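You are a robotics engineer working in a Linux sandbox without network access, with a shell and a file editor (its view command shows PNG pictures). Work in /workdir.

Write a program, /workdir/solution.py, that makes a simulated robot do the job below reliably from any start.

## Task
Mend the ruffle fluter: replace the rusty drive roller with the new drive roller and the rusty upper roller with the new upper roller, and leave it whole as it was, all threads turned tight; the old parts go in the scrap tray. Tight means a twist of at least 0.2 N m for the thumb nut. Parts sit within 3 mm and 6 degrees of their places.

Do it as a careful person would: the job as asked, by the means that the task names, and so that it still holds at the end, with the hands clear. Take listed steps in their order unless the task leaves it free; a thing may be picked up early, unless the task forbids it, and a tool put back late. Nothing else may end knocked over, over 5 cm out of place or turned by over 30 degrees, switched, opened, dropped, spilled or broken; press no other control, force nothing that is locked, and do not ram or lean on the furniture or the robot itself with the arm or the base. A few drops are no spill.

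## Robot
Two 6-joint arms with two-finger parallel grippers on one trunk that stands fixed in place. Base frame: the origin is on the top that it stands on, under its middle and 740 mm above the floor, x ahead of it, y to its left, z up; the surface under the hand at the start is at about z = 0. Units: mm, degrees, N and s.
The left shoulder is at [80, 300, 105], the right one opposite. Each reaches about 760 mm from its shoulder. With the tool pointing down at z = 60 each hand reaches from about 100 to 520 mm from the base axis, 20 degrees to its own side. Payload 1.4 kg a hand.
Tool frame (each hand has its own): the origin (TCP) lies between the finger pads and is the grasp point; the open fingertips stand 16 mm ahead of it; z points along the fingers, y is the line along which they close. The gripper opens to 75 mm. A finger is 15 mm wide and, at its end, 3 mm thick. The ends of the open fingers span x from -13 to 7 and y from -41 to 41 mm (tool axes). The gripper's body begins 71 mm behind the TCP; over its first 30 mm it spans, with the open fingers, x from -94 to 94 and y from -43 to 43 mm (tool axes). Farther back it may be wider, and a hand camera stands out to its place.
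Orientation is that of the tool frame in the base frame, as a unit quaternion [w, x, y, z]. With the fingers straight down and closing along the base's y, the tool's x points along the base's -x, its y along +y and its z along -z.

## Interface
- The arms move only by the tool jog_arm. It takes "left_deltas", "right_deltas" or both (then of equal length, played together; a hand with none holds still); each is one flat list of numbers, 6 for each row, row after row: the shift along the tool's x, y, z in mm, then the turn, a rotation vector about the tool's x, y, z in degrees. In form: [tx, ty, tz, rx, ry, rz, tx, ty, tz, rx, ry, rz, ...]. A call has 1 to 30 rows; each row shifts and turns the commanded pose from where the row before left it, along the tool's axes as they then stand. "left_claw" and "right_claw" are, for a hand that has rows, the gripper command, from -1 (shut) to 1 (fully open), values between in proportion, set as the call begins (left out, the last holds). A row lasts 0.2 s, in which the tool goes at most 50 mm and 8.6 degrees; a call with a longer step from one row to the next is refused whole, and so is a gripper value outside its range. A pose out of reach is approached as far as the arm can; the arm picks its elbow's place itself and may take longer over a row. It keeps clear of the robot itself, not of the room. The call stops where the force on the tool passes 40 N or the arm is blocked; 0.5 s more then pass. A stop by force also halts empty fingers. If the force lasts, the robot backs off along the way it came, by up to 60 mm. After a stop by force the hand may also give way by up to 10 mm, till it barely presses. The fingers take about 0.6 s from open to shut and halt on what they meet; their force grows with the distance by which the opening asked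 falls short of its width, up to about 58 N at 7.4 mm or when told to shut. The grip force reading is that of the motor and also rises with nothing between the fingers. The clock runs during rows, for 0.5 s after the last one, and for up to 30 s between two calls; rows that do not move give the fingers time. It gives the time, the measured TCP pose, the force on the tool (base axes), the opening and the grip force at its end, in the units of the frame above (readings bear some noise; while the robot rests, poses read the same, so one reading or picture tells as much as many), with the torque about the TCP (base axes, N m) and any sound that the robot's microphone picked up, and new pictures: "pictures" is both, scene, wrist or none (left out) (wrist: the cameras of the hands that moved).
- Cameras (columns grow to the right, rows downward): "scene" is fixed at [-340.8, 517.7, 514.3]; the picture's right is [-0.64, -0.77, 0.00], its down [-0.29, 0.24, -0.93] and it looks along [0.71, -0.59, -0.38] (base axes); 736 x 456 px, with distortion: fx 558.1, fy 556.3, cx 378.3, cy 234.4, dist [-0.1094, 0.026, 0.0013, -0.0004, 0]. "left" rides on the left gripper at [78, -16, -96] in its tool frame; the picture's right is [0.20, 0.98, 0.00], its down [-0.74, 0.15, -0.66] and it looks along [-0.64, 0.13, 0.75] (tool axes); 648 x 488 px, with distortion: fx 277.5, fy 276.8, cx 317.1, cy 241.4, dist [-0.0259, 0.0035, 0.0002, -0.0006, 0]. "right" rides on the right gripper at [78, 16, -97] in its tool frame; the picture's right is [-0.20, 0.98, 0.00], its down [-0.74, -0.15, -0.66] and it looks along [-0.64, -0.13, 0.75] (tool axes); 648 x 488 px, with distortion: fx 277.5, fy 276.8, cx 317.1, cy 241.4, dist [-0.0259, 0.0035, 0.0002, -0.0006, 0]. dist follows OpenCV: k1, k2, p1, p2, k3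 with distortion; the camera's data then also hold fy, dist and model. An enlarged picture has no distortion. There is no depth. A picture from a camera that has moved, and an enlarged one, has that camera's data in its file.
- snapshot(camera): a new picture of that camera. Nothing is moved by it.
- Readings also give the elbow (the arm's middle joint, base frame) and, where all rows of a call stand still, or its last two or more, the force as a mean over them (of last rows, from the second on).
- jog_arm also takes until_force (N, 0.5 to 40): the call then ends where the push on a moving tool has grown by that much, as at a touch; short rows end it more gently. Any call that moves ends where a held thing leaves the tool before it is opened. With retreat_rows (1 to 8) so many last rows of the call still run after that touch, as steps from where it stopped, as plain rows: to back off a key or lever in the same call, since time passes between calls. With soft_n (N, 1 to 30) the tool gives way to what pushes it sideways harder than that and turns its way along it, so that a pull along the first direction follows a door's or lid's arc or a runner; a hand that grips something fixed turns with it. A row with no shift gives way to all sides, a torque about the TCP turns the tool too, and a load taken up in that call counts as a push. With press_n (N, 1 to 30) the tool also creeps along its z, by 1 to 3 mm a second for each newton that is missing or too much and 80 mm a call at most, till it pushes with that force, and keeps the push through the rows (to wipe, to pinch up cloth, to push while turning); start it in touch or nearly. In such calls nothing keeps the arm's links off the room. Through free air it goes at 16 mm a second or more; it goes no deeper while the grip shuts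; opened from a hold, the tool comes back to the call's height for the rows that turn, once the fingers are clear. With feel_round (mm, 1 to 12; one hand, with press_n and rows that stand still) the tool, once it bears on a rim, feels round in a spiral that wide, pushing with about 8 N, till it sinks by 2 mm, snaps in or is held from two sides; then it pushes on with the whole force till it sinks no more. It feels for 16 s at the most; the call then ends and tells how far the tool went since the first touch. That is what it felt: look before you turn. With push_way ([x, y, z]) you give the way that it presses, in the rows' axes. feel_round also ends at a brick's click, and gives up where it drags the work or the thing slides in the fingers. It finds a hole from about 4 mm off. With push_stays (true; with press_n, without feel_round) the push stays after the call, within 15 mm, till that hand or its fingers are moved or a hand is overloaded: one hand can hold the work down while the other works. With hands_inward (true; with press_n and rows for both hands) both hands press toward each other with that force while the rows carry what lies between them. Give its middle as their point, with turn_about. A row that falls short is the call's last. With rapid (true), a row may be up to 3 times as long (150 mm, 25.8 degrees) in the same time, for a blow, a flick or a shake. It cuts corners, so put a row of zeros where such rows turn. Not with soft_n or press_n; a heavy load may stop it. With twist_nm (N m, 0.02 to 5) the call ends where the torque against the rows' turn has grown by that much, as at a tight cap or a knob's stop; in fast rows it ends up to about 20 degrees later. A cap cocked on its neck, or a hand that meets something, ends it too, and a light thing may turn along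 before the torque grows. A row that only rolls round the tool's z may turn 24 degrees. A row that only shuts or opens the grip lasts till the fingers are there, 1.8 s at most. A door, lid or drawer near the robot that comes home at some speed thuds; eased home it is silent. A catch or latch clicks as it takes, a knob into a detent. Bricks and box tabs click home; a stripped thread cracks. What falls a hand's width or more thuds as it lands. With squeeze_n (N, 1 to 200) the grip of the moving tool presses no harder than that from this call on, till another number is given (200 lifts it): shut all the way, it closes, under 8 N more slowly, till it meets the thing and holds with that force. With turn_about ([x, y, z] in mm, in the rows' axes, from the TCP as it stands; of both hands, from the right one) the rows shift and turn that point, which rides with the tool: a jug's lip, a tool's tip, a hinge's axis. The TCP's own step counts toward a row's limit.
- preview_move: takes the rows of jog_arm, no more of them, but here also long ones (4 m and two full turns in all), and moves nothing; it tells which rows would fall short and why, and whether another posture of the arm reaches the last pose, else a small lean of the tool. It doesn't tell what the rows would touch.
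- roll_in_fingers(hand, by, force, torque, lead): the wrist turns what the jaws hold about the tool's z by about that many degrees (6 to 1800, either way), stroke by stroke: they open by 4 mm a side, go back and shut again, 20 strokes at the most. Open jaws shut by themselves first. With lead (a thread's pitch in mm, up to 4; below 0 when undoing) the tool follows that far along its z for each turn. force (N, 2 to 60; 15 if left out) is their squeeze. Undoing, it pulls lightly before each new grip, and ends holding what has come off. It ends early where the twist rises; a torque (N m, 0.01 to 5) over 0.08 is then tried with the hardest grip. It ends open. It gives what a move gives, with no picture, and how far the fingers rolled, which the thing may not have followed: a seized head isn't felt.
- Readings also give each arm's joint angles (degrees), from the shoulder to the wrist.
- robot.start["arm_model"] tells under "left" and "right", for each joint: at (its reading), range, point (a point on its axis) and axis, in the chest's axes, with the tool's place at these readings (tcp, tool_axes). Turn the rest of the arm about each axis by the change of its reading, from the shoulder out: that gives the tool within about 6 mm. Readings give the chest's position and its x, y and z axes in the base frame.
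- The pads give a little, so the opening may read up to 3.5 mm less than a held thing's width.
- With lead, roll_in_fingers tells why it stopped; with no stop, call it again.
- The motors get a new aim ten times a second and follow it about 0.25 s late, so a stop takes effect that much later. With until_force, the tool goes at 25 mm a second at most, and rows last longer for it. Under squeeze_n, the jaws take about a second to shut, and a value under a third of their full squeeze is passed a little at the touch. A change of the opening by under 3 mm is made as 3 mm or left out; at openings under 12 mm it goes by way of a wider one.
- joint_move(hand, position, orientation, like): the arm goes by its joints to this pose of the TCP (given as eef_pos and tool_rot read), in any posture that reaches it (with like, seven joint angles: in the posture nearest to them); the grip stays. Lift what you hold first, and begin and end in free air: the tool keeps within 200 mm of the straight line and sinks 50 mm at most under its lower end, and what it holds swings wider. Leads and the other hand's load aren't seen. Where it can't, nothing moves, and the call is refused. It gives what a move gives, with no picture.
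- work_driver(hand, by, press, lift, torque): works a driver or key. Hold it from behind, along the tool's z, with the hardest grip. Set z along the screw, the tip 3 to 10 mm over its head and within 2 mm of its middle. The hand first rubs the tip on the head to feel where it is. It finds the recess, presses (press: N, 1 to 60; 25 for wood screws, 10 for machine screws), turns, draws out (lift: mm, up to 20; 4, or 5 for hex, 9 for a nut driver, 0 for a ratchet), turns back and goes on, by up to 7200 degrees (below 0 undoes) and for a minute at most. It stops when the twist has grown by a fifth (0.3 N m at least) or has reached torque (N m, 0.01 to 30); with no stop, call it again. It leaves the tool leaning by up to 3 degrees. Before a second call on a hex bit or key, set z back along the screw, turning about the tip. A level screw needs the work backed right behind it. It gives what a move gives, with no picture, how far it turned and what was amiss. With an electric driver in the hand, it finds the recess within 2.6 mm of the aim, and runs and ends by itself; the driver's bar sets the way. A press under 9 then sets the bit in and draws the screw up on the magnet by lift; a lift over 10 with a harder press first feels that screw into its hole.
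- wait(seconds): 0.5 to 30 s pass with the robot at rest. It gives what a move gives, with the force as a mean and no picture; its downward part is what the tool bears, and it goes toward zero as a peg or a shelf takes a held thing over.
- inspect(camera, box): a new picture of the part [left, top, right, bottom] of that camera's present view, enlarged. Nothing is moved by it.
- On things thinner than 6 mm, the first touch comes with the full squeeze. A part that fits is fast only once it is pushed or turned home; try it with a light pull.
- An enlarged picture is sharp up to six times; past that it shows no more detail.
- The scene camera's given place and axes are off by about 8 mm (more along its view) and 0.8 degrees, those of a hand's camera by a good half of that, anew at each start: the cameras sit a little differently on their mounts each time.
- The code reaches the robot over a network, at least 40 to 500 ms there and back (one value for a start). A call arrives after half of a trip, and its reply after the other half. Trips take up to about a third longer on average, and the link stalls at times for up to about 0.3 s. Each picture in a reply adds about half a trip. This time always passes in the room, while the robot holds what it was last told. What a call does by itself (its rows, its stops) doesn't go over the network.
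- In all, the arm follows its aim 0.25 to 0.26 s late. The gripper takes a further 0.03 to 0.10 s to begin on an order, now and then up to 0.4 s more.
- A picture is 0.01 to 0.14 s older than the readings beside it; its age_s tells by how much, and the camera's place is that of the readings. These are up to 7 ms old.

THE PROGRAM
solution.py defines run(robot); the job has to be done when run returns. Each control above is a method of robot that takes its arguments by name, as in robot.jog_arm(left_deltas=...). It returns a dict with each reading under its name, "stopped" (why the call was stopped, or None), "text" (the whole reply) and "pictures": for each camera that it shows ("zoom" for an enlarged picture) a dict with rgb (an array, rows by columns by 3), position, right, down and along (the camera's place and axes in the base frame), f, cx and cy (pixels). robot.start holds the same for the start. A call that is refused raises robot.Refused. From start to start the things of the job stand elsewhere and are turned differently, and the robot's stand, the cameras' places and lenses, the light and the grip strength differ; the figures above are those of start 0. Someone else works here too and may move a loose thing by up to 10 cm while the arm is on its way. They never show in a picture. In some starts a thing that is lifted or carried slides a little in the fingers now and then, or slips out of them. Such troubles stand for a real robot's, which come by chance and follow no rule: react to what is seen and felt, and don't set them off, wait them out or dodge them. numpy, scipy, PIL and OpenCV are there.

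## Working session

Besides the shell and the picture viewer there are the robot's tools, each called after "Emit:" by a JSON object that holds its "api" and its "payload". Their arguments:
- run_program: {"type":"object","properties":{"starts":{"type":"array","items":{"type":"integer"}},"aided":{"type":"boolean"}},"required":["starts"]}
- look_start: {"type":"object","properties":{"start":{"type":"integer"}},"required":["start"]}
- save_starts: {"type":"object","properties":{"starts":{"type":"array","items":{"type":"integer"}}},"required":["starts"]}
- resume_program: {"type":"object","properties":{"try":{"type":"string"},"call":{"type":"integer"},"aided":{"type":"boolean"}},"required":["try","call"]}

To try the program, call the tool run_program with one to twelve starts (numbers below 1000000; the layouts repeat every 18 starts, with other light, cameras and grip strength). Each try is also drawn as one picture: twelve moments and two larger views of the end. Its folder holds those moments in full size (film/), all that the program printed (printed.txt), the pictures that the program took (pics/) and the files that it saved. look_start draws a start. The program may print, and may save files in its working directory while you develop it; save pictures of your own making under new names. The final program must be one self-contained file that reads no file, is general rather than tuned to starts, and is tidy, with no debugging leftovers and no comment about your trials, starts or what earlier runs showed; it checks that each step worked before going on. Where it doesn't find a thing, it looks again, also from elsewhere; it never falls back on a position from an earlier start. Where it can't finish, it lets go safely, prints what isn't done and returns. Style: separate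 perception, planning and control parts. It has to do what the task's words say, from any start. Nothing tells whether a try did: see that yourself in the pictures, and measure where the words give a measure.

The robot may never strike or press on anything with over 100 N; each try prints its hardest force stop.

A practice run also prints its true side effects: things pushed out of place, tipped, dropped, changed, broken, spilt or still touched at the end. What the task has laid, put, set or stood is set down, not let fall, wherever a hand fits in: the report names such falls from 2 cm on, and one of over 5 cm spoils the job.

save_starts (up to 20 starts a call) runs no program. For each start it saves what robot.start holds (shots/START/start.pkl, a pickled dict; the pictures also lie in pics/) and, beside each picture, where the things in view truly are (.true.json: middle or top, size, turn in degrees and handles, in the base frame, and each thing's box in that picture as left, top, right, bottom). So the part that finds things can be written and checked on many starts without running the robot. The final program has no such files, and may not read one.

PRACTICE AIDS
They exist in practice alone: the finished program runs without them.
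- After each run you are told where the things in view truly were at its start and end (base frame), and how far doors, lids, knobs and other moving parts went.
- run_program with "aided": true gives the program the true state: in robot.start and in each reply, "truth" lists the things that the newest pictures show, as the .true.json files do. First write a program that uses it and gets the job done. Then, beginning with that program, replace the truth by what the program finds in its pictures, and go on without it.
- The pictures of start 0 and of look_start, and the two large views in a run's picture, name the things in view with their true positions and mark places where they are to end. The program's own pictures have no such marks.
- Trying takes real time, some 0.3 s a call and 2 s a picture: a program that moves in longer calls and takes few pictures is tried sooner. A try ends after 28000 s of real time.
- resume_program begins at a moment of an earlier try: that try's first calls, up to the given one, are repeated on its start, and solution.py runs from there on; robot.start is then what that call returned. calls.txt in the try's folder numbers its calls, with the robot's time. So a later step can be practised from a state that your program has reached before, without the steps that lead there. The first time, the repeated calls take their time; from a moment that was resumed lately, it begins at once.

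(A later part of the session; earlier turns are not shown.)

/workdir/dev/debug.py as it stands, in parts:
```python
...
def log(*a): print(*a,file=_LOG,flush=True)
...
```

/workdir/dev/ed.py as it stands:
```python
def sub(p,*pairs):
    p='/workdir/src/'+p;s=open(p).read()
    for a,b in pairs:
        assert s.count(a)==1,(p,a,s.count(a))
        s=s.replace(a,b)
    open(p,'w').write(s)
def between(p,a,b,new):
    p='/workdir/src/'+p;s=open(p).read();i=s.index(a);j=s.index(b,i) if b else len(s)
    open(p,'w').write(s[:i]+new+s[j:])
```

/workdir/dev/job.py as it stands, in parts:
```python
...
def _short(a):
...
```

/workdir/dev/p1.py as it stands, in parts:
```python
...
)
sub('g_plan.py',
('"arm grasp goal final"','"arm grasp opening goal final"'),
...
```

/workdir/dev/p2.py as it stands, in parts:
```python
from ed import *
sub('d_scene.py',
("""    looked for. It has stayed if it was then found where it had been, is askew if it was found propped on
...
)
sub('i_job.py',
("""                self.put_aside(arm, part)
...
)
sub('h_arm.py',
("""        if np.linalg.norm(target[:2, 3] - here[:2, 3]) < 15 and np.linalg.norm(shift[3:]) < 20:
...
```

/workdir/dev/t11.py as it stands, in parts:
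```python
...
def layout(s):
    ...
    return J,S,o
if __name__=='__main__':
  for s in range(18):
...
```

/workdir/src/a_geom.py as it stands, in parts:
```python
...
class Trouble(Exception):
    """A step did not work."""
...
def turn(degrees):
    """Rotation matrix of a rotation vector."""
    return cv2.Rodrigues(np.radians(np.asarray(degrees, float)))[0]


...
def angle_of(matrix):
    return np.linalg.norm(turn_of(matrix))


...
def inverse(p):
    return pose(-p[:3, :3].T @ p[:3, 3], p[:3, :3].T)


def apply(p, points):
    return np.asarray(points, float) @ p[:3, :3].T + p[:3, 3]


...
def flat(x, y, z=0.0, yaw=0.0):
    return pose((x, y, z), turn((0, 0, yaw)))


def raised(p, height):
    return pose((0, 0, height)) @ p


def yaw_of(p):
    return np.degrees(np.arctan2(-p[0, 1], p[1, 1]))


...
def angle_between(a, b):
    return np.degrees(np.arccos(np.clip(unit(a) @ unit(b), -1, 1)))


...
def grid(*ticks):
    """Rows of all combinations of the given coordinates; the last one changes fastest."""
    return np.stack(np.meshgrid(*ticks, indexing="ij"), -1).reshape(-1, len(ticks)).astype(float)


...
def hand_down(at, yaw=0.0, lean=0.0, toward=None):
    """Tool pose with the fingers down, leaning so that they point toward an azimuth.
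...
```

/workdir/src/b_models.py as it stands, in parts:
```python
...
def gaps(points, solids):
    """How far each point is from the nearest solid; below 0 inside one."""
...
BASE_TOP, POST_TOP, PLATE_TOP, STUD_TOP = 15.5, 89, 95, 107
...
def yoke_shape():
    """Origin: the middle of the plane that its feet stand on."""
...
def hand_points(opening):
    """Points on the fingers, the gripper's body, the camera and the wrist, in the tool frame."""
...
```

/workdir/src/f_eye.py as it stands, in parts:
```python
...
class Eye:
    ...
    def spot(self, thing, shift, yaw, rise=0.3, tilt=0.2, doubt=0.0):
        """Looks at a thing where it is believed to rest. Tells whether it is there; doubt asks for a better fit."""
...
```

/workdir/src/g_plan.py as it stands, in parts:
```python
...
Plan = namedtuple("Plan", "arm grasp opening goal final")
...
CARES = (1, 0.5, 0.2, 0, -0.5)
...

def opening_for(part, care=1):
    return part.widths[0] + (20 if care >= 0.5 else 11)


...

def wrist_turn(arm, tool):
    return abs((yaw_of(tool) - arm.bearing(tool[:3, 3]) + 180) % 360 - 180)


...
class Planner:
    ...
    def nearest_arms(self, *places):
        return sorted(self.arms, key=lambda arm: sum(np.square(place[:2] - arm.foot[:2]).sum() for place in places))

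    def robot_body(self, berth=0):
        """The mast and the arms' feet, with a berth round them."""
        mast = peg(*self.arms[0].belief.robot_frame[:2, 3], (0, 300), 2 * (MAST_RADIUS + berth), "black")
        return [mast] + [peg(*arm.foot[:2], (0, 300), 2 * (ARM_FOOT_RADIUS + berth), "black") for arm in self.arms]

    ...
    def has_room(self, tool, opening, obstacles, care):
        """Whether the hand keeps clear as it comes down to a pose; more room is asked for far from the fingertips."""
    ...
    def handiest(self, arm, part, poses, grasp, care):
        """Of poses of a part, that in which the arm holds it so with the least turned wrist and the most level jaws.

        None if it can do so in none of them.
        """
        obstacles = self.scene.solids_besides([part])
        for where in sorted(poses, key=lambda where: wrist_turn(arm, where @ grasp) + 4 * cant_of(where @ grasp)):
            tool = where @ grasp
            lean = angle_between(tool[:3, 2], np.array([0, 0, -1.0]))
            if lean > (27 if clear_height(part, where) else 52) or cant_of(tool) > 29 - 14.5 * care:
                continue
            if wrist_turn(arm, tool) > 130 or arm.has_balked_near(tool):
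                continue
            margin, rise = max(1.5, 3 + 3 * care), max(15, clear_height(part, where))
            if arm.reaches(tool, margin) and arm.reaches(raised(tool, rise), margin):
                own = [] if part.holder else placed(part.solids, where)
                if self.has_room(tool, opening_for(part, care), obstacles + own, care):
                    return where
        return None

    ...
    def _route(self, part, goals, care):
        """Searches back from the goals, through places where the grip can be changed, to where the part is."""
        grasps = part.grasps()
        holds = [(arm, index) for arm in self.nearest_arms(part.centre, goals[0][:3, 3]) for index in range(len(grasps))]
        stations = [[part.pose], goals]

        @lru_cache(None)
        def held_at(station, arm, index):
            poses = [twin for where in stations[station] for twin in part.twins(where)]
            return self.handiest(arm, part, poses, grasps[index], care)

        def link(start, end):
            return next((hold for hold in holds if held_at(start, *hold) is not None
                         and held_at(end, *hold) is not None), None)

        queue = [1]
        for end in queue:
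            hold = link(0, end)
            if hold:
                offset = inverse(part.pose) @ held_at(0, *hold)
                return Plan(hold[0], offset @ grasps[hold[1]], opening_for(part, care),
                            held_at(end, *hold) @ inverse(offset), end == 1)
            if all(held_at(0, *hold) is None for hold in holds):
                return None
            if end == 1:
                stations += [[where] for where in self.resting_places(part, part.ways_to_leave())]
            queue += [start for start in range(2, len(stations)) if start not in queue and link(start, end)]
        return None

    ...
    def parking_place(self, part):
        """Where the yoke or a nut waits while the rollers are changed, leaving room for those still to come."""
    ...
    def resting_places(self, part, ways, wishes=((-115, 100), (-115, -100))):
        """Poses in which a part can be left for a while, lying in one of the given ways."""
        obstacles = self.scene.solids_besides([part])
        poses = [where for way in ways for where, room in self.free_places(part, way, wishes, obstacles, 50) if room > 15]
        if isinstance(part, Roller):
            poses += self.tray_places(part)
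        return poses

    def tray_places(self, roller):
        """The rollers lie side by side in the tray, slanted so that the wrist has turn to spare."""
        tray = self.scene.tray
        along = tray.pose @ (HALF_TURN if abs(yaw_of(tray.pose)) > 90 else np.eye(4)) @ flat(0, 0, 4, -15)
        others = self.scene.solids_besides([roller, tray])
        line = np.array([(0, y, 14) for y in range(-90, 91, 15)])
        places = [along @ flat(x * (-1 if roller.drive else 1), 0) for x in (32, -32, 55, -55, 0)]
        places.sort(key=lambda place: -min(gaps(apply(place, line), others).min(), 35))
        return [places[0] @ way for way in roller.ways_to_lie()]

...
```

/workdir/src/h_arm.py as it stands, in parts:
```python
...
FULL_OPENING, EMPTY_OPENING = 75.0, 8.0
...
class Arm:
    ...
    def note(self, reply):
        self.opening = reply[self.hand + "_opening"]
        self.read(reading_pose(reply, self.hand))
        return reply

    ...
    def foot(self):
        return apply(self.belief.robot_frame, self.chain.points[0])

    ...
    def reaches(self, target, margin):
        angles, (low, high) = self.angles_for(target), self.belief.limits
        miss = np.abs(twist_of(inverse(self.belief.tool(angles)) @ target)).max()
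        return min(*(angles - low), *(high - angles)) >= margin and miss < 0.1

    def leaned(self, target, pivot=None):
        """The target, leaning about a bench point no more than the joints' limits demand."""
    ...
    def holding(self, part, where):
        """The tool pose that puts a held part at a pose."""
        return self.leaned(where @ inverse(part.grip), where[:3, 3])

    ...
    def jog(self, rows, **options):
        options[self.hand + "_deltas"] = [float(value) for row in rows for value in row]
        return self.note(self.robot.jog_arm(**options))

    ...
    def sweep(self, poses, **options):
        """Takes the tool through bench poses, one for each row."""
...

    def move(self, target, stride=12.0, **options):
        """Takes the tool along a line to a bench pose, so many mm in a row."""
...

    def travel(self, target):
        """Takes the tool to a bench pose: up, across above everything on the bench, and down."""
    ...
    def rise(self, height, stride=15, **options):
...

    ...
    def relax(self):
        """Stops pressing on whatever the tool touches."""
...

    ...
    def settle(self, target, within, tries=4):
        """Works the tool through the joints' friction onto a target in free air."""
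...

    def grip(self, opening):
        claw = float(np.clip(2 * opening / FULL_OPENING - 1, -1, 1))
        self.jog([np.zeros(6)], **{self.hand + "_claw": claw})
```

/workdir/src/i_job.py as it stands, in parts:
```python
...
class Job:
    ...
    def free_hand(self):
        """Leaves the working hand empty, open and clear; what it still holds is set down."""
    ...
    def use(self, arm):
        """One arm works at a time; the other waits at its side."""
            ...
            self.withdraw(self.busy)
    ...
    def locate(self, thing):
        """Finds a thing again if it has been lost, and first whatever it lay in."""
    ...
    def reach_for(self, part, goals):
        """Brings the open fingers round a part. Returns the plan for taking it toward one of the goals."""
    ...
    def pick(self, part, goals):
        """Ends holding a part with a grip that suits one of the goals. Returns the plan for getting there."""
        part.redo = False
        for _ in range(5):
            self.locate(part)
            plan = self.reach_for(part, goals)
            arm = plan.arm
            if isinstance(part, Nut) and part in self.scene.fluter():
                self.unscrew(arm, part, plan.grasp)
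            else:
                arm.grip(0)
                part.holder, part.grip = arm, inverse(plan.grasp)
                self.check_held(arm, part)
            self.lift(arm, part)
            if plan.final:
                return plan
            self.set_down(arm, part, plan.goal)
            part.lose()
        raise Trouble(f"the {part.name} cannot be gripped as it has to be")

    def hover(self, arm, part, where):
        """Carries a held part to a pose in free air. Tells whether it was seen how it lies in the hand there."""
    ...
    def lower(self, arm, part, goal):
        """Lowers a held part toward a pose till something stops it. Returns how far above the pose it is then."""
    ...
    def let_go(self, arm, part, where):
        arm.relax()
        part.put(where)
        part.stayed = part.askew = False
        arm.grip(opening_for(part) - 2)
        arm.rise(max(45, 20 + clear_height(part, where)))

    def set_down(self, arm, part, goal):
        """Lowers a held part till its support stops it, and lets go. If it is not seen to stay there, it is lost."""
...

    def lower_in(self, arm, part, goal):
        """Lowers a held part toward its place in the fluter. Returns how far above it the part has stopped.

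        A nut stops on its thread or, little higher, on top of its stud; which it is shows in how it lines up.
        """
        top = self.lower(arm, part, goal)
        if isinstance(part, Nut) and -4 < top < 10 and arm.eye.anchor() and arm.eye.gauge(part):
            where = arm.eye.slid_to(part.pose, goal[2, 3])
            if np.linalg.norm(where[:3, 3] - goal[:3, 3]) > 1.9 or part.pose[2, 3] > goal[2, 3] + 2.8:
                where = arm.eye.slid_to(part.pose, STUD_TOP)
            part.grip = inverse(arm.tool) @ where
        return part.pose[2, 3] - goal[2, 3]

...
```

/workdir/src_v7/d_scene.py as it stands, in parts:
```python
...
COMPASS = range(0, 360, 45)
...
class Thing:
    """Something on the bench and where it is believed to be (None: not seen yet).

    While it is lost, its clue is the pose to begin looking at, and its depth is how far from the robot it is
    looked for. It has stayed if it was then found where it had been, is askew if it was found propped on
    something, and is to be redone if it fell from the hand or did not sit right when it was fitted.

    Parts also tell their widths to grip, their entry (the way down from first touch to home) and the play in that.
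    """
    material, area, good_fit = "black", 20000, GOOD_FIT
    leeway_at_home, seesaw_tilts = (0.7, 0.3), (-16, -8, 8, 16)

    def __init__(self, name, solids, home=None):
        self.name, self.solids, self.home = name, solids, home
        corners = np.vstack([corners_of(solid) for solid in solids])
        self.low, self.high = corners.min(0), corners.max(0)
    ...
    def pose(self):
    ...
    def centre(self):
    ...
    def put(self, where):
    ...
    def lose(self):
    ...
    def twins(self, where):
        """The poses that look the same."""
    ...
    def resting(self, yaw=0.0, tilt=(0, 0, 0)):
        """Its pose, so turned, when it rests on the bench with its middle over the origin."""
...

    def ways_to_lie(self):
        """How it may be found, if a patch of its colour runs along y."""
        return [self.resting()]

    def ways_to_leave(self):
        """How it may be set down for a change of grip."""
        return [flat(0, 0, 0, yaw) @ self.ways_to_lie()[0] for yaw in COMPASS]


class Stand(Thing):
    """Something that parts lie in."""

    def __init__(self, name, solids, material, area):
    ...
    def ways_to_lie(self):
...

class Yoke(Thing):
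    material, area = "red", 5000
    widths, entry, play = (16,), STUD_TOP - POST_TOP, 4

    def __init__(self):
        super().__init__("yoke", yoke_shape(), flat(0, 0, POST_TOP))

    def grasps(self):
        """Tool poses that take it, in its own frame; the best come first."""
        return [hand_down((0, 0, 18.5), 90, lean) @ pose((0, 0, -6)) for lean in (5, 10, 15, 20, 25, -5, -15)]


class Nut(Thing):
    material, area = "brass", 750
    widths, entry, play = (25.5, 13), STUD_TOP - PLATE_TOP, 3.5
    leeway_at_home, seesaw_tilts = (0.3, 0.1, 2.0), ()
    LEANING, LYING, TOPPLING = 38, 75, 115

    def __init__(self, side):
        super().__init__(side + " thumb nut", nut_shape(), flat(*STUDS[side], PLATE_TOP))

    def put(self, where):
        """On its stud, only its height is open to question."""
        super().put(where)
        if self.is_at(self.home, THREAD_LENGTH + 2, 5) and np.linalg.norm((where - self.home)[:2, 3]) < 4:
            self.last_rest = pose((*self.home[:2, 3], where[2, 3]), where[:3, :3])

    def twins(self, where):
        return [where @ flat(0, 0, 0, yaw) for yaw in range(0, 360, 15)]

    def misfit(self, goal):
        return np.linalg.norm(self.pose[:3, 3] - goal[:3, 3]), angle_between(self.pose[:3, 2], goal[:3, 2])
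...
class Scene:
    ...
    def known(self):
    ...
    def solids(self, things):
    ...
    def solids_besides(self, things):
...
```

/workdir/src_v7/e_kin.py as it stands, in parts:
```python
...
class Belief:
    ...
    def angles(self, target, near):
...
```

```bash
cd /workdir; sed -n '110,163p' runs/037_start100/log.txt | grep -v RESID | cut -c1-150 | head -40; sed -n '575,600p' runs/037_start100/log.txt | cut -c1-150
```

```text
!! hover a part slipped from the right hand call 217
>> free_hand
  #218 t479.8 jog_arm {'right_deltas': (1, [0.0, 0.0, 0.0, 0.0, 0.0, 0.0])} -> p[274.5, -10.7, 173.7] F[-0.4, -0.3, -0.8] M[0.01, -0.01, 0.0] op0.0 g3
  #219 t481.1 jog_arm {'right_deltas': (2, [-5.5, -5.0, -26.8, 5.6, -0.2, -0.5])} -> p[274.2, -11.2, 194.6] F[3.2, 2.6, 0.9] M[-0.06, 0.09, 0.07] op0.
  #220 t482.4 jog_arm {'right_claw': 0.01333333333333342, 'right_deltas': (1, [0.0, 0.0, 0.0, 0.0, 0.0, 0.0])} -> p[274.1, -11.0, 194.6] F[0.9, -0.2, 
  #221 t483.4 jog_arm {'right_deltas': (1, [-0.0, 0.5, 0.3, -0.2, -0.1, 0.1])} -> p[274.1, -10.9, 194.7] F[0.7, -1.0, -1.4] M[-0.01, 0.03, 0.01] op38.
>> take_off_nut right thumb nut
>>>> search right thumb nut [20.7, -72.1, 132.6, -0.1, -2.5, 90.1]
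>>>>> look_for right thumb nut right [11.3, -110.7, 190.0, -76.5, 154.9, 5.4] 0.2
  #222 t484.7 jog_arm {'right_claw': 1.0, 'right_deltas': (1, [0.0, 0.0, 0.0, 0.0, 0.0, 0.0])} -> p[274.1, -10.7, 194.8] F[1.3, 0.2, -0.4] M[-0.03, 0.
  #223 t488.2 jog_arm {'right_deltas': (13, [40.9, 21.0, -1.7, 4.3, 3.6, 82.7])} -> p[268.4, -50.5, 192.4] F[-1.5, -1.6, -1.3] M[0.04, -0.03, 0.07] op
  fit77 score 0.71 n735 f278 d[ 0.2 -0.7 -1.1 -0.2  0.1 -0.2] sd[0.1 0.2 0.3 0.1 0.1 0.1] 2.0s
  fit78 score 0.10 n69 f716 d[ 2.7 -3.1 -0.   0.   0.  -0. ] sd[0.7 1.  0.5 0.2 0.2 8. ] 0.4s
  fit79 score 0.00 n69 f652 d[0. 0. 0. 0. 0. 0.] sd[5.5 5.5 0.5 0.3 0.3 8. ] 0.5s
  fit80 score 0.12 n68 f723 d[-1.7  3.4  0.  -0.  -0.  -0. ] sd[1.1 1.1 0.5 0.2 0.2 8. ] 0.4s
  = sight right thumb nut None [21.0, -74.0, 100.8, -0.0, -0.0, 0.0]  err[136.0, 76.0, 104.8] tilt90 
>>>>> look_for right thumb nut right [39.8, -108.2, 190.0, -143.0, 95.5, 8.8] 0.2
  #228 t494.6 jog_arm {'right_claw': 1.0, 'right_deltas': (1, [0.0, 0.0, 0.0, 0.0, 0.0, 0.0])} -> p[268.6, -50.6, 192.6] F[-1.5, 0.2, -0.7] M[0.02, 0.
  #229 t497.4 jog_arm {'right_deltas': (10, [-3.0, -28.1, 6.5, -7.1, -0.9, -59.5])} -> p[297.1, -50.9, 189.5] F[-2.3, -1.7, -1.6] M[0.02, -0.08, -0.03
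  fit81 score 0.75 n847 f278 d[-0.7 -0.9 -0.9 -0.2  0.1  0.3] sd[0.1 0.2 0.3 0.1 0.1 0.1] 1.5s
  fit82 score 0.29 n69 f814 d[-3.8  0.   0.   0.  -0.   0. ] sd[0.4 1.  0.4 0.2 0.2 8. ] 0.6s
  fit83 score 0.18 n72 f758 d[ 0.5 -0.5 -0.  -0.   0.  -0.1] sd[1.1 0.5 0.4 0.3 0.3 8. ] 0.5s
  fit84 score 0.27 n63 f830 d[-5.2  2.   0.  -0.  -0.  -0. ] sd[0.4 1.  0.4 0.2 0.2 8. ] 0.5s
  fit85 score 0.25 n65 f779 d[ 4.7 -7.1 -0.   0.  -0.   0. ] sd[0.4 0.4 0.4 0.2 0.2 8. ] 0.6s
  fit86 score 0.25 n68 f779 d[-1.2  1.3  0.  -0.  -0.   0. ] sd[0.4 0.4 0.4 0.2 0.2 8. ] 0.6s
  fit87 score 0.32 n75 f779 d[ -2.8   6.1 -10.2  -1.4   0.    0.4] sd[0.4 1.2 0.4 2.4 0.2 0.7] 0.6s
  fit88 score 0.59 n85 f779 d[-0.8  1.8 -3.  -7.8 -0.   2.1] sd[0.5 0.4 0.3 0.9 0.2 0.3] 0.7s
  fit89 score 0.34 n67 f779 d[-1.9  2.1 -7.   3.5  0.  -0.9] sd[0.5 1.  0.4 2.  0.2 0.6] 0.6s
  fit90 score 0.35 n78 f779 d[ -3.   -0.3 -11.6   1.6   0.   -0.4] sd[0.5 0.9 0.3 1.8 0.2 0.5] 0.6s
  fit91 score 0.30 n81 f779 d[-0.5 -4.2 -1.7 -7.5  0.   2. ] sd[0.5 0.7 0.3 1.6 0.2 0.5] 0.6s
  fit92 score 0.52 n58 f779 d[  1.4  -4.4   5.1 -26.3   0.    7.1] sd[0.4 0.4 0.5 1.  0.2 0.3] 0.7s
  fit93 score 0.48 n64 f779 d[-1.  -7.  -3.5 14.5 -0.  -3.9] sd[0.4 0.4 0.5 0.9 0.2 0.3] 0.6s
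  fit94 score 0.32 n69 f779 d[ -3.4   1.7 -12.3   0.9   0.   -0.2] sd[0.4 1.  0.6 2.  0.2 0.6] 0.6s
  fit95 score 0.57 n60 f779 d[-2.8 -6.8 -2.2 -2.9 -0.   3.7] sd[0.2 0.6 0.5 1.3 0.2 1.7] 0.6s
  fit96 score 0.49 n61 f779 d[-5.9 -4.9 -4.6  3.5  0.  -4.5] sd[0.4 1.1 0.4 2.1 0.2 2.7] 0.6s
  fit97 score 0.26 n68 f779 d[-5.8  2.9 -4.6  0.6  0.  -0.8] sd[0.6 1.5 0.4 2.5 0.2 3.2] 0.6s
  fit98 score 0.38 n76 f779 d[-13.    0.3 -10.2  -1.9   0.    2.4] sd[0.5 0.9 0.2 1.6 0.2 2. ] 0.6s
  fit99 score 0.39 n74 f779 d[-6.6  3.5 -5.2  0.4  0.  -0.5] sd[0.5 1.  0.3 1.9 0.2 2.5] 0.6s
  fit100 score 0.31 n68 f779 d[ 1.8 -1.3  1.4 -2.7 -0.   3.5] sd[0.4 0.7 0.5 1.5 0.2 1.9] 0.6s
  fit101 score 0.42 n55 f779 d[-1.5  1.4 -1.2 -3.3 -0.   4.3] sd[0.3 0.7 0.6 1.6 0.2 2. ] 0.4s
CHECKPOINT 12 call 497
>> screw_on right thumb nut
>>> pick right thumb nut ([21.0, -74.0, 95.0, 0.0, 0.0, 0.0])
>>>> reach_for right thumb nut ([21.0, -74.0, 95.0, 0.0, 0.0, 0.0])
  = transfer (right,[-5.4, -0.0, 34.9, 0.0, 138.0, -0.0],45.5,[-120.0, 100.0, 0.0, 0.0, 0.0, 75.0],False)
>>>>>> withdraw left
  #498 t1031.3 jog_arm {'left_deltas': (19, [46.4, 302.2, 12.1, -4.9, 3.3, -24.3])} -> p[277.6, 412.6, 177.7] F[-0.6, 0.2, 1.9] M[0.03, 0.03, 0.01] op
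  #499 t1032.4 jog_arm {'right_claw': 0.21333333333333337, 'right_deltas': (1, [0.0, 0.0, 0.0, 0.0, 0.0, 0.0])} -> p[280.4, -397.7, 182.7] F[-0.6, -0.
  #500 t1039.4 jog_arm {'right_deltas': (30, [-106.0, 362.9, 140.4, -17.9, 23.6, -78.8])} -> p[140.2, -83.0, 62.1] F[-1.1, -2.1, 2.7] M[-0.1, -0.01, 0
  RESID 1.3 n30 [ 0.1  0.4 -1.3  0.6 -0.5  0.1]
  fit175 score 0.40 n77 f1064 d[ 1.8 -4.   2.1 -1.7 -1.3 -0.5] sd[2.1 0.7 0.7 1.6 2.5 3.7] 0.7s
  = spot right thumb nut False [-120.5, -165.0, 2.4, -38.1, 54.5, 75.2]  err[-2.1, -0.5, -2.4] tilt90 
!! expect the right thumb nut is not where it was call 501
>> free_hand
  #502 t1041.6 jog_arm {'right_deltas': (1, [0.3, 0.1, -4.2, 1.0, -0.5, 0.1])} -> p[140.3, -82.9, 62.6] F[0.2, -0.9, -0.9] M[0.01, 0.01, -0.03] op45.6
  #503 t1042.7 jog_arm {'right_claw': 0.21599999999999997, 'right_deltas': (1, [0.0, 0.0, 0.0, 0.0, 0.0, 0.0])} -> p[140.5, -82.9, 62.5] F[-0.1, -1.0,
  #504 t1044.5 jog_arm {'right_deltas': (4, [16.4, 7.7, -63.6, 2.8, -7.7, -0.1])} -> p[141.0, -81.9, 122.8] F[0.8, -0.6, -3.3] M[0.09, -0.01, 0.03] op
>> screw_on right thumb nut
>>>> search right thumb nut [-120.5, -165.0, 2.4, -38.1, 54.5, 75.2]
>>>>> look_for right thumb nut right [-114.6, -189.6, 190.0, -98.6, 142.5, 6.9] 0.2
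  #505 t1045.8 jog_arm {'right_claw': 1.0, 'right_deltas': (1, [0.0, 0.0, 0.0, 0.0, 0.0, 0.0])} -> p[140.4, -81.9, 124.2] F[1.2, 2.9, -0.3] M[0.03, 0.
  #506 t1048.1 jog_arm {'right_deltas': (7, [48.3, -3.9, -68.6, 4.5, -20.5, 11.2])} -> p[138.1, -127.8, 189.1] F[-0.7, 1.9, 0.0] M[-0.03, -0.07, 0.01]
  fit176 score 0.85 n759 f278 d[ 2.8  6.   1.5  0.6 -0.1 -0.1] sd[0.2 0.3 0.3 0.1 0.1 0.1] 5.0s
  fit177 score 0.32 n76 f1058 d[ 0.1  3.2 -0.5  0.9 -0.1 -0.5] sd[0.6 0.8 0.3 1.6 0.3 0.9] 0.7s
  fit178 score 0.30 n76 f1058 d[ 0.   1.6 -0.3 -2.2  0.3  1.2] sd[0.6 0.7 0.3 1.6 0.3 0.9] 0.6s
  fit179 score 0.14 n50 f1195 d[ 4.  -1.3  0.  -0.  -0.   0. ] sd[1.7 2.  0.5 0.2 0.2 8. ] 0.5s
```

```bash
cd /workdir; grep -n -A16 '^def load' dev/debug.py; cat dev/x9.py; grep -n '!!' runs/036_start100/log.txt | head -3; grep -n '!!\|CHECKP' runs/036_start108/log.txt | head -12; grep -A7 -m1 '!!' runs/036_start100/log.txt | cut -c1-110;  grep -A7 -m1 '!!' runs/036_start108/log.txt | cut -c1-110
```

```text
49:def load(robot,run,name):
50-    robot.n,robot.start,_N[0],e=_pk.load(open(f'/workdir/runs/{run}/ck/{name}.pkl','rb'));return _dec(e,robot,{})
51-def log(*a): print(*a,file=_LOG,flush=True)
52-_match=match;_edges_of=edges_of;_N=[0]
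53-def edges_of(view,solids,others=()):
54-    f=_edges_of(view,solids,others);f.args=([tuple(s) for s in solids],[tuple(s) for s in others]);return f
55-def match(view,edges_at,prior,cov):
56-    t=_time.time();m=_match(view,edges_at,prior,cov);_N[0]+=1;_os.makedirs('fits',exist_ok=True)
57-    log(f'  fit{_N[0]} score {m.score:.2f} n{m.count} f{view.focal:.0f} d{twist_of(inverse(prior)@m.pose).round(1)} sd{np.sqrt(np.diag(m.covariance)).round(1)} {_time.time()-t:.1f}s')
58-    im=((view.rgb/255.)**.7*255).astype(np.uint8)
59-    for p in edges_at(m.pose).pixels: cv2.circle(im,tuple((p*8).astype(int)),8,(0,255,255),-1,cv2.LINE_AA,3)
60-    cv2.imwrite(f'fits/{_N[0]:03d}.jpg',im[...,::-1])
61-    if hasattr(edges_at,'args'):
62-        _pk.dump(dict(png=cv2.imencode('.png',view.rgb)[1],free=cv2.imencode('.png',view.free)[1],f=view.focal,c=view.centre,args=edges_at.args,prior=prior,cov=cov,found=tuple(m)),open(f'fits/{_N[0]:03d}.pkl','wb'))
63-    return m
_load=load
def load(*a):
    j,f=_load(*a);return j,f-1
330:!! hover a part slipped from the right hand call 214
479:!! search the right thumb nut is not to be seen call 310
671:!! search the right thumb nut is not to be seen call 410
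26:CHECKPOINT 1 call 17
115:CHECKPOINT 2 call 54
249:CHECKPOINT 3 call 150
365:CHECKPOINT 4 call 233
387:!! hover a part slipped from the right hand call 244
511:CHECKPOINT 5 call 290
550:CHECKPOINT 6 call 312
592:CHECKPOINT 7 call 336
642:CHECKPOINT 8 call 365
693:CHECKPOINT 9 call 393
739:!! check_seat the yoke does not sit in its place call 417
791:!! check_seat the yoke does not sit in its place call 447
!! hover a part slipped from the right hand call 214
>> free_hand
  #215 t477.6 jog_arm {'right_deltas': (1, [0.0, 0.0, 0.0, 0.0, 0.0, 0.0])} -> p[274.4, -12.2, 178.5] F[-0.5, 
  #216 t479.0 jog_arm {'right_deltas': (2, [-5.3, -2.4, -26.3, 4.7, -0.1, -0.4])} -> p[274.8, -11.0, 199.0] F[
  #217 t480.2 jog_arm {'right_claw': 0.01333333333333342, 'right_deltas': (1, [0.0, 0.0, 0.0, 0.0, 0.0, 0.0])}
  #218 t481.3 jog_arm {'right_deltas': (1, [0.0, -0.0, 0.0, -0.0, 0.0, 0.0])} -> p[274.4, -11.2, 201.1] F[3.4,
>> take_off right thumb nut
>>>> search right thumb nut [20.6, -72.4, 137.2, 1.1, -3.6, 90.0]
!! hover a part slipped from the right hand call 244
>> free_hand
  #245 t483.6 jog_arm {'right_deltas': (1, [0.0, 0.0, 0.0, 0.0, 0.0, 0.0])} -> p[214.0, -54.8, 179.7] F[-0.6, 
  #246 t484.8 jog_arm {'right_deltas': (2, [-1.6, 1.6, -25.2, 2.5, -3.7, -0.0])} -> p[212.4, -55.3, 199.0] F[1
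  #247 t485.9 jog_arm {'right_claw': 0.01333333333333342, 'right_deltas': (1, [0.0, 0.0, 0.0, 0.0, 0.0, 0.0])}
  #248 t486.8 jog_arm {'right_deltas': (1, [0.3, 0.1, 0.4, -0.0, 0.1, 0.0])} -> p[212.4, -55.2, 199.1] F[0.2, 
>> take_off yoke
>>>> search yoke [-90.7, 45.5, 156.8, 0.9, -0.2, -0.1]
```

```bash
cd /workdir/dev; cat > e1.py <<'EOF'
from ed import *
sub('d_scene.py',('''    def grasps(self):
        """Tool poses that take it, in its own frame; the best come first."""
''','''    def ways_to_lie(self):
        return [self.resting(), self.resting(0, (0, 180, 0))]

    def grasps(self):
        """Tool poses that take it, in its own frame; the best come first."""
'''))
EOF
PYTHONPATH=. python3 e1.py
cat > x10.py <<'EOF'
# resume after a slip: the part is marked lost
_load=load
def load(robot,run,name):
    now=robot.start
    j,f=_load(robot,run,name)
    for a in j.arms: a.note(now);a.command=a.angles.copy()
    j.busy=j.arms[1];th={'3':j.scene.nuts[1],'4':j.scene.yoke}[name];th.lose();th.redo=True
    if name=='4': th.clue=flat(-90,45,156)
    j.free_hand()
    return j,f
EOF
cat x10.py > x11.py; cat >> x11.py <<'EOF'
def take_off(self,y):
    self.locate(y);log('FOUND',_short(y.pose))
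    arm=self.busy;up=pose(rotation=turn((0,180,0)))
    gs=[up@hand_down((0,73,-3),yaw,lean,-90)@pose((0,0,-6)) for lean in (0,-10,10,-20,20) for yaw in (90,-90)]
    hs=[(a,w@g) for g in gs for a in self.planner.nearest_arms(y.centre) for w in y.twins(y.pose)]
    for arm,t in hs:
        if arm.reaches(t,5) and arm.reaches(raised(t,120),4) and wrist_turn(arm,t)<120 and self.planner.has_room(t,75,self.scene.solids(self.scene.known()),.2): break
    else: log('none');return
    g=inverse(y.pose)@t;log('TOOL',arm.hand,_short(t));self.use(arm);arm.grip(75);arm.travel(arm.leaned(raised(t,45)))
    for l in((5,3),(2,1)):
        arm.eye.spot(y,*l);arm.settle(y.pose@g,1.5,3)
    def show(tag,**k):
        r=arm.jog([np.zeros(6)]*8,pictures='both',**k)
        log('SHOW',tag,r['stopped'],arm.opening,r[arm.hand+'_gripper_force'],_short(arm.tool),[(t['centre'],t['tilt']) for t in r['truth'] if t['name']=='fluter yoke'])
    arm.grip(0);show('gripped')
    for i in range(3):
        try: arm.rise(60,8,touching=True)
        except Trouble as e: log(e)
        show('up')
    for n in(30,15,8,4): show(n,squeeze_n=n)
Job.take_off=take_off
EOF
cd ..; EXP=x11.py dev/mk.sh 036_start108 4 4
```

```text
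CHECKPOINT 4 call 233
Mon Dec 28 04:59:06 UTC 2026
```

Emit:
{"api": "resume_program", "payload": {"try": "036_start108", "call": 244, "aided": true}}

```text
start 108: the program ran to its end; ended at 541 s after 29 calls; force stops 0; side effects: fluter yoke is still touched; picture: runs/038_start108/film.png
truly, at the start (base frame, mm): new drive roller middle [200.0, 175.0, 35.0], turned 168.0 degrees; new upper roller middle [280.0, 168.0, 35.0], turned 168.0 degrees; fluter yoke middle [310.0, -100.0, 101.0], turned -90.0 degrees; thumb nut middle [289.0, -26.0, 112.0], turned -90.0 degrees; thumb nut middle [331.0, -174.0, 112.0], turned -90.0 degrees; rusty drive roller middle [310.0, -110.0, 52.0], turned 179.0 degrees; rusty upper roller middle [310.0, -100.0, 80.0], turned -177.0 degrees; scrap tray top [310.0, -390.0, 4.0], turned -90.0 degrees; scrap tray middle [310.0, -390.0, 15.0], turned -90.0 degrees; roller cradle middle [240.0, 177.0, 19.0], turned -102.0 degrees; fabric remnant middle [345.0, 510.0, 15.0], turned -88.0 degrees; leaflet middle [579.0, -70.0, 133.0], turned -83.0 degrees; fabric remnant middle [625.0, 510.0, 15.0], turned -91.0 degrees; notions box middle [80.0, 572.0, 60.0], turned 0.0 degrees; fabric remnant middle [345.0, -710.0, 15.0], turned -93.0 degrees
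truly, at the end (base frame, mm): new drive roller middle [200.0, 176.0, 35.0], turned 168.0 degrees; new upper roller middle [280.0, 168.0, 35.0], turned 168.0 degrees; fluter yoke middle [173.0, -15.0, 128.0], turned -77.0 degrees; thumb nut middle [134.0, 76.0, 17.0], turned -153.0 degrees; thumb nut middle [211.0, -181.0, 17.0], turned -46.0 degrees; rusty drive roller middle [310.0, -110.0, 52.0], turned 179.0 degrees; rusty upper roller middle [310.0, -100.0, 80.0], turned -177.0 degrees; scrap tray top [310.0, -390.0, 4.0], turned -90.0 degrees; fabric remnant middle [345.0, 510.0, 15.0], turned -88.0 degrees; roller cradle middle [240.0, 177.0, 19.0], turned -102.0 degrees; notions box middle [80.0, 572.0, 60.0], turned 0.0 degrees; fabric remnant middle [625.0, 510.0, 15.0], turned -91.0 degrees; leaflet middle [579.0, -70.0, 133.0], turned -83.0 degrees
The fluter is mended and the rusty rollers are in the scrap tray.
```

```bash
cd /workdir; grep 'SHOW\|FOUND\|TOOL\|= s\|!!' runs/038_start108/log.txt | cut -c1-200; ls runs/038_start108/pics | tail -22 | tr '\n' ' '
```

```text
  = sight yoke [-136.7, 44.6, 11.9] [-137.2, 44.4, 23.9, -13.1, 177.0, 1.6]  err[-0.7, 0.6, -0.1] tilt180 
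FOUND [-137.2, 44.4, 23.9, -13.1, 177.0, 1.6]
TOOL right [-148.1, 116.5, 28.0, -134.4, 115.9, -1.6]
  = spot yoke True [-136.1, 44.3, 24.1, -12.7, 178.6, 1.9]  err[0.0, 0.5, 0.1] tilt180 
  = spot yoke True [-136.8, 44.9, 24.7, -13.3, 179.0, 1.7]  err[-0.7, 1.1, 0.7] tilt180 
SHOW gripped None 59.7 57.9 [-148.0, 116.9, 27.3, -135.5, 117.0, 0.9] [([174.0, -56.0, 12.0], 180)]
SHOW up None 59.7 57.9 [-147.5, 118.9, 84.3, -135.9, 116.8, 1.6] [([174.0, -52.0, 68.0], 180)]
SHOW up None 59.7 57.9 [-147.1, 120.9, 142.4, -135.8, 116.7, 1.7] [([175.0, -50.0, 126.0], 179)]
SHOW up None 59.7 57.9 [-147.4, 121.9, 201.9, -129.5, 111.0, 7.3] [([174.0, -47.0, 175.0], 171)]
SHOW 30 None 59.7 29.9 [-147.3, 121.8, 202.0, -129.5, 111.0, 7.3] [([174.0, -47.0, 175.0], 171)]
SHOW 15 None 60.1 18.0 [-147.4, 121.8, 202.1, -129.5, 111.0, 7.3] [([174.0, -47.0, 175.0], 171)]
SHOW 8 None 60.1 5.9 [-147.6, 121.3, 202.2, -129.4, 110.9, 7.4] [([173.0, -17.0, 129.0], 130)]
SHOW 4 None 60.1 6.1 [-147.6, 121.3, 202.3, -129.4, 110.9, 7.4] [([173.0, -15.0, 128.0], 128)]
306_scene.json 306_scene.png 308_right.json 308_right.png 308_scene.json 308_scene.png 309_right.json 309_right.png 309_scene.json 309_scene.png 310_right.json 310_right.png 310_scene.json 310_scene.png 311_right.json 311_right.png 311_scene.json 311_scene.png 312_right.json 312_right.png 312_scene.json 312_scene.png 
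```

```bash
cd /workdir/dev; cat > e1.py <<'EOF'
from ed import *
between('d_scene.py','class Yoke(Thing):','class Nut(Thing):','''class Yoke(Thing):
    material, area = "red", 5000
    widths, entry, play = (16, 60), STUD_TOP - POST_TOP, 4
    # The lower edge of the end that it is stood on to be turned over.
    HINGE = pose((0, -85, 0))

    def __init__(self):
        super().__init__("yoke", yoke_shape(), flat(0, 0, POST_TOP))

    def ways_to_lie(self):
        return [self.resting(), self.resting(0, (0, 180, 0))]

    def ways_to_leave(self):
        return [flat(0, 0, 0, yaw) @ way for way in self.ways_to_lie() for yaw in COMPASS[:4]]

    def tipped(self, where, degrees):
        return where @ self.HINGE @ pose(rotation=turn((degrees, 0, 0))) @ inverse(self.HINGE)

    def grasps(self):
        """Grasps on its bar; then, for when it is upside down, more on its bar and slanted ones across a foot."""
        upright = [hand_down((0, 0, 18.5), 90, lean) @ pose((0, 0, -6)) for lean in (5, 10, 15, 20, 25, -5, -15)]
        upturned = [hand_down((0, 0, -18), 90, lean) @ pose((0, 0, -13)) for lean in (5, 15, 25)]
        upturned += [hand_down((0, 73, -3), yaw, slant, -90) @ pose((0, 0, -6))
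                     for slant in (42, 39, 46) for yaw in (90, -90)]
        return upright + [pose(rotation=turn((0, 180, 0))) @ grasp for grasp in upturned]

    def width_at(self, grasp):
        return self.widths[int(abs(grasp[1, 3]) > 50)]


''')
sub('d_scene.py',('''        return [flat(0, 0, 0, yaw) @ self.ways_to_lie()[0] for yaw in COMPASS]
''','''        return [flat(0, 0, 0, yaw) @ self.ways_to_lie()[0] for yaw in COMPASS]

    def width_at(self, grasp):
        """What the fingers have to open round."""
        return self.widths[0]
'''),('''Parts also tell their widths to grip, their entry (the way down from first touch to home) and the play in that.''',
'''Parts also tell their grasps (tool poses in their own frame, the best first), their widths to grip, their entry
    (the way down from first touch to home) and the play in that.'''))
sub('g_plan.py',('''def opening_for(part, care=1):
    return part.widths[0] + (20 if care >= 0.5 else 11)''','''def opening_for(part, grasp, care):
    return min(FULL_OPENING, part.width_at(grasp) + (20 if care >= 0.5 else 11))'''),
('opening_for(part, care), obstacles + own','opening_for(part, grasp, care), obstacles + own'),
('''                return Plan(hold[0], offset @ grasps[hold[1]], opening_for(part, care),
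                            held_at(end, *hold) @ inverse(offset), end == 1)''','''                grasp = offset @ grasps[hold[1]]
                return Plan(hold[0], grasp, opening_for(part, grasp, care), held_at(end, *hold) @ inverse(offset), end == 1)'''),
('''    def tray_places(self, roller):''','''    def standing_places(self, yoke):
        """Poses of the yoke on its end, from which it can be tipped onto its feet."""
        return [yoke.tipped(where, 90) for where in self.resting_places(yoke, [yoke.resting(0), yoke.resting(180)])]

    def tray_places(self, roller):'''),
('''def wrist_turn(arm, tool):''','''def tipping_path(yoke, tool):
    """Tool poses that tip the yoke from its end onto its feet. It swivels in the fingers, which come upright."""
    standing = max(yoke.twins(yoke.pose), key=lambda where: where[2, 1])
    pads = apply(inverse(standing), apply(tool, (0, 0, 6)))
    return [pose(apply(yoke.tipped(standing, -angle), pads) - (0, 0, 4 * np.cos(np.radians(angle))),
                 turn(0.42 * angle * standing[:3, 0]) @ tool[:3, :3]) @ pose((0, 0, -6)) for angle in range(0, 86, 5)]


def wrist_turn(arm, tool):'''))
sub('h_arm.py',('''    def grip(self, opening):''','''    def grip(self, opening, squeeze=200):'''),
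('''self.jog([np.zeros(6)], **{self.hand + "_claw": claw})''','''self.jog([np.zeros(6)], squeeze_n=squeeze, **{self.hand + "_claw": claw})'''))
sub('i_job.py',('''            plan = self.reach_for(part, goals)
            arm = plan.arm
''','''            upturned = isinstance(part, Yoke) and part.pose[2, 2] < 0
            plan = self.reach_for(part, self.planner.standing_places(part) if upturned else goals)
            arm = plan.arm
'''),
('''            if plan.final:
                return plan
            self.set_down(arm, part, plan.goal)
''','''            if not plan.final:
                self.set_down(arm, part, plan.goal)
            elif upturned:
                self.turn_over(arm, part, plan.goal)
            else:
                return plan
'''),
('''        arm.grip(opening_for(part) - 2)''','''        arm.grip(max(arm.opening, part.widths[0]) + 18)'''),
('''    def lower_in(self, arm, part, goal):''','''    def turn_over(self, arm, yoke, goal):
        """Stands the upturned yoke, held by a foot, on its other end and tips it onto its feet with a light grip."""
        arm.rise(280 - arm.tool[2, 3], 25)
        self.hover(arm, yoke, raised(goal, 125))
        arm.move(arm.holding(yoke, raised(goal, 15)))
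        if self.lower(arm, yoke, goal) > 10:
            raise Trouble("the yoke does not get down")
        arm.relax()
        arm.grip(0, 15)
        arm.sweep([arm.leaned(tool) for tool in tipping_path(yoke, arm.tool)], touching=True)
        self.let_go(arm, yoke, yoke.tipped(max(yoke.twins(goal), key=lambda where: where[2, 1]), -90))

    def lower_in(self, arm, part, goal):'''))
EOF
PYTHONPATH=. python3 e1.py
cat > t56.py <<'EOF'
from t11 import *
from multiprocessing import Pool
def case(k):
    rng=np.random.default_rng(k);s=[0,1,4,5,6,7,10,16][k%8];J,S,o=layout(s);P=J.planner
    for th in S.nuts: th.put(P.parking_place(th))
    th=S.yoke
    while 1:
        w=flat(rng.uniform(-170,-50),rng.uniform(-150,150))@th.resting(rng.normal(0,30),(0,180,0))
        pts=apply(w,grid(np.linspace(-30,30,5),np.linspace(-85,85,12),3))
        if gaps(pts,S.solids_besides([th])+P.robot_body()).min()>0: break
    th.put(w);t=time.time();out=[]
    for i in range(3):
        g=P.standing_places(th)
        for care in CARES:
            p=P._route(th,g,care) if g else None
            if p: break
        if not p: out.append('FAIL' if g else 'NOPLACE');break
        th.put(p.goal);out.append(care)
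        if p.final:
            tool=p.goal@p.grasp;A=p.arm;dev=0;room=1e9
            try:
                for x in tipping_path(th,tool):
                    l=A.leaned(x);dev=max(dev,angle_of(inverse(x)@l));room=min(room,gaps(apply(l,hand_points(75)),S.solids_besides([th])+P.robot_body()).min())
                A.leaned(raised(tool,125))
            except Trouble: dev=99
            out.append((A.hand[0],round(yaw_of(tool)),round(dev),round(room)));break
    return s,w[:2,3].round().tolist(),round(yaw_of(w)),out,round(time.time()-t)
if __name__=='__main__':
    for r in Pool(2).map(case,range(24)): print(*r)
EOF
time python3 t56.py
```

```text
0 [-168.0, 94.0] 11 [0.5, 0.5, ('l', -90, 0, 26)] 13
1 [-109.0, 135.0] 10 [0.5, 0.5, ('l', -90, 0, 21)] 14
4 [-139.0, -60.0] -12 ['FAIL'] 23
5 [-160.0, -79.0] 13 ['FAIL'] 16
6 [-160.0, 32.0] 0 ['FAIL'] 19
7 [-69.0, -32.0] -35 ['FAIL'] 5
10 [-105.0, -47.0] -77 ['FAIL'] 5
16 [-143.0, -60.0] -30 ['FAIL'] 10
0 [-148.0, -92.0] -20 [0.5, 0.5, ('l', -90, 0, 26)] 9
1 [-77.0, 65.0] -14 [0, 0.5, ('l', -90, 0, 21)] 11
4 [-152.0, 4.0] 4 ['FAIL'] 22
5 [-167.0, -106.0] -16 ['FAIL'] 15
6 [-140.0, 134.0] 22 ['FAIL'] 8
7 [-160.0, -19.0] 21 ['FAIL'] 15
10 [-70.0, -42.0] -47 ['FAIL'] 10
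16 [-87.0, 95.0] -43 ['FAIL'] 16
0 [-102.0, -21.0] 31 [0.5, 0.5, ('l', -90, 0, 26)] 12
1 [-140.0, 31.0] 28 [0.5, 0.5, ('l', -90, 0, 21)] 13
4 [-93.0, 23.0] 48 ['FAIL'] 14
5 [-163.0, -57.0] -44 ['FAIL'] 15
6 [-136.0, -12.0] 42 ['FAIL'] 18
7 [-159.0, 39.0] -24 ['FAIL'] 14
10 [-126.0, -90.0] -39 ['FAIL'] 14
16 [-87.0, 42.0] -2 ['FAIL'] 15
real	3m5.754s
user	5m31.092s
sys	0m0.258s
```

```bash
cd /workdir/dev; cat > t57.py <<'EOF'
from t11 import *
for s in (0,4,5,6,7,10,16):
    J,S,o=layout(s);P=J.planner
    for th in S.nuts: th.put(P.parking_place(th))
    th=S.yoke;th.put(flat(-120,0)@th.resting(0,(0,180,0)));G=th.grasps()[10:]
    print(s,o[:2],[n.centre[:2].round().tolist() for n in S.nuts],S.cradle.pose[:2,3].round())
    def why(A,w,g):
        t=w@g
        if angle_between(t[:3,2],np.array([0,0,-1.]))>52: return '.'
        if wrist_turn(A,t)>130: return 'w'
        if not(A.reaches(t,3) and A.reaches(raised(t,15),3)): return 'r'
        return 'O' if P.has_room(t,75,S.solids_besides([th]),.2) else 'x'
    for w in P.standing_places(th):
        print('  stand',w[:2,3].round(),round(yaw_of(th.tipped(w,-90))),[''.join(why(A,w,g) for g in G) for A in J.arms])
    print('  lie',[(w[:2,3].round().tolist(),round(yaw_of(w)),[''.join(why(A,x,g) for x in th.twins(w) for g in G[2:4]) for A in J.arms]) for w in P.resting_places(th,th.ways_to_leave()[4:])])
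EOF
python3 t57.py | cut -c1-420
```

```text
0 [ 310. -100.] [[-190.0, 240.0], [-100.0, -90.0]] [-70. 277.]
  stand [-130.  -25.] 0 ['OwOwOw', 'wrwrwr']
  stand [-120.  -45.] 0 ['OwOwOw', 'wrwrwr']
  stand [-130.  145.] 180 ['wrwrwr', 'OwOwOw']
  stand [-120.  125.] 180 ['wrwrwr', 'OwOwOw']
  lie [([-130.0, 60.0], 0, ['wxrw', 'rwwr']), ([-120.0, 40.0], 0, ['wxrw', 'rwwr']), ([-170.0, -30.0], 90, ['OOrr', 'rrxw']), ([-170.0, 20.0], 135, ['rwxx', 'wrrw'])]
4 [310.  50.] [[-110.0, 120.0], [-160.0, -170.0]] [ 83. 298.]
  stand [-120.  -95.] 0 ['OwOwOw', 'wrwrwr']
  stand [-120. -125.] 0 ['OwOwOw', 'wrwrwr']
  stand [-120.   75.] 180 ['wrwrwr', 'OwOwOw']
  stand [-120.   45.] 180 ['wrwrwr', 'OwOwOw']
  lie [([-120.0, -10.0], 0, ['wOrw', 'rwwO']), ([-120.0, -40.0], 0, ['wOrw', 'rwwO']), ([-170.0, 30.0], 45, ['wrrw', 'rwxx']), ([-160.0, 70.0], 90, ['rOxw', 'rrrr']), ([-150.0, -80.0], 135, ['rrxx', 'wrrw'])]
5 [260. -50.] [[-120.0, 170.0], [-100.0, -100.0]] [-10. 301.]
  stand [-110.  -45.] 0 ['OwOwOw', 'wrwrwr']
  stand [-110.  -55.] 0 ['OwOwOw', 'wrwrwr']
  stand [-110.  125.] 180 ['wrwrwr', 'OwOwOw']
  stand [-110.  115.] 180 ['wrwrwr', 'OwOwOw']
  lie [([-110.0, 40.0], 0, ['wOrw', 'rwwr']), ([-110.0, 30.0], 0, ['wOrw', 'rwwr']), ([-150.0, -40.0], 135, ['rwxx', 'wrrw'])]
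6 [310.   0.] [[-120.0, 140.0], [-160.0, -140.0]] [ 16. 268.]
  stand [-120.  -75.] 0 ['OwOwOw', 'wrwrwr']
  stand [-120.  -95.] 0 ['OwOwOw', 'wrwrwr']
  stand [-120.   95.] 180 ['wrwrwr', 'OwOwOw']
  stand [-120.   75.] 180 ['wrwrwr', 'OwOwOw']
  lie [([-120.0, 10.0], 0, ['wOrw', 'rwwO']), ([-120.0, -10.0], 0, ['wOrw', 'rwwO']), ([-170.0, 80.0], 45, ['wrrw', 'rwxx']), ([-160.0, -50.0], 135, ['rrxx', 'wrrw'])]
7 [260.   0.] [[-100.0, 140.0], [-140.0, -130.0]] [ -8. 300.]
  stand [-110.  -75.] 0 ['OwOwOw', 'wrwrwr']
  stand [-110.  -85.] 0 ['OwOwOw', 'wrwrwr']
  stand [-110.   95.] 180 ['wrwrwr', 'OwOwOw']
  stand [-110.   85.] 180 ['wrwrwr', 'OwOwOw']
  lie [([-110.0, 10.0], 0, ['wrrw', 'rwwx']), ([-110.0, 0.0], 0, ['wrrw', 'rwwr']), ([-150.0, 90.0], 45, ['wrrw', 'rwxx'])]
10 [260.  50.] [[-100.0, 100.0], [-150.0, -170.0]] [ 53. 267.]
  stand [-110. -115.] 0 ['OwOwOw', 'wrwrwr']
  stand [-110. -135.] 0 ['OwOwOw', 'wrwrwr']
  stand [-110.   55.] 180 ['wrwrwr', 'OwOwOw']
  stand [-110.   35.] 180 ['wrwrwr', 'OwOwOw']
  lie [([-110.0, -30.0], 0, ['wrrw', 'rwwx']), ([-110.0, -50.0], 0, ['wrrw', 'rwwr']), ([-150.0, 40.0], 45, ['wrrw', 'rwxx'])]
16 [ 260. -100.] [[-110.0, 190.0], [-170.0, -30.0]] [  9. 287.]
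  stand [-110.  -15.] 0 ['OwOwOw', 'wrwrwr']
  stand [-110.  -85.] 0 ['OwOwOw', 'wrwrwr']
  stand [-110.  155.] 180 ['wrwrwr', 'OwOwOw']
  stand [-110.   85.] 180 ['wrwrwr', 'OwOwOw']
  lie [([-110.0, 70.0], 0, ['wOrw', 'rwwr']), ([-110.0, 0.0], 0, ['wxrw', 'rwwr']), ([-180.0, 240.0], 90, ['rrxr', 'rrrr'])]
```

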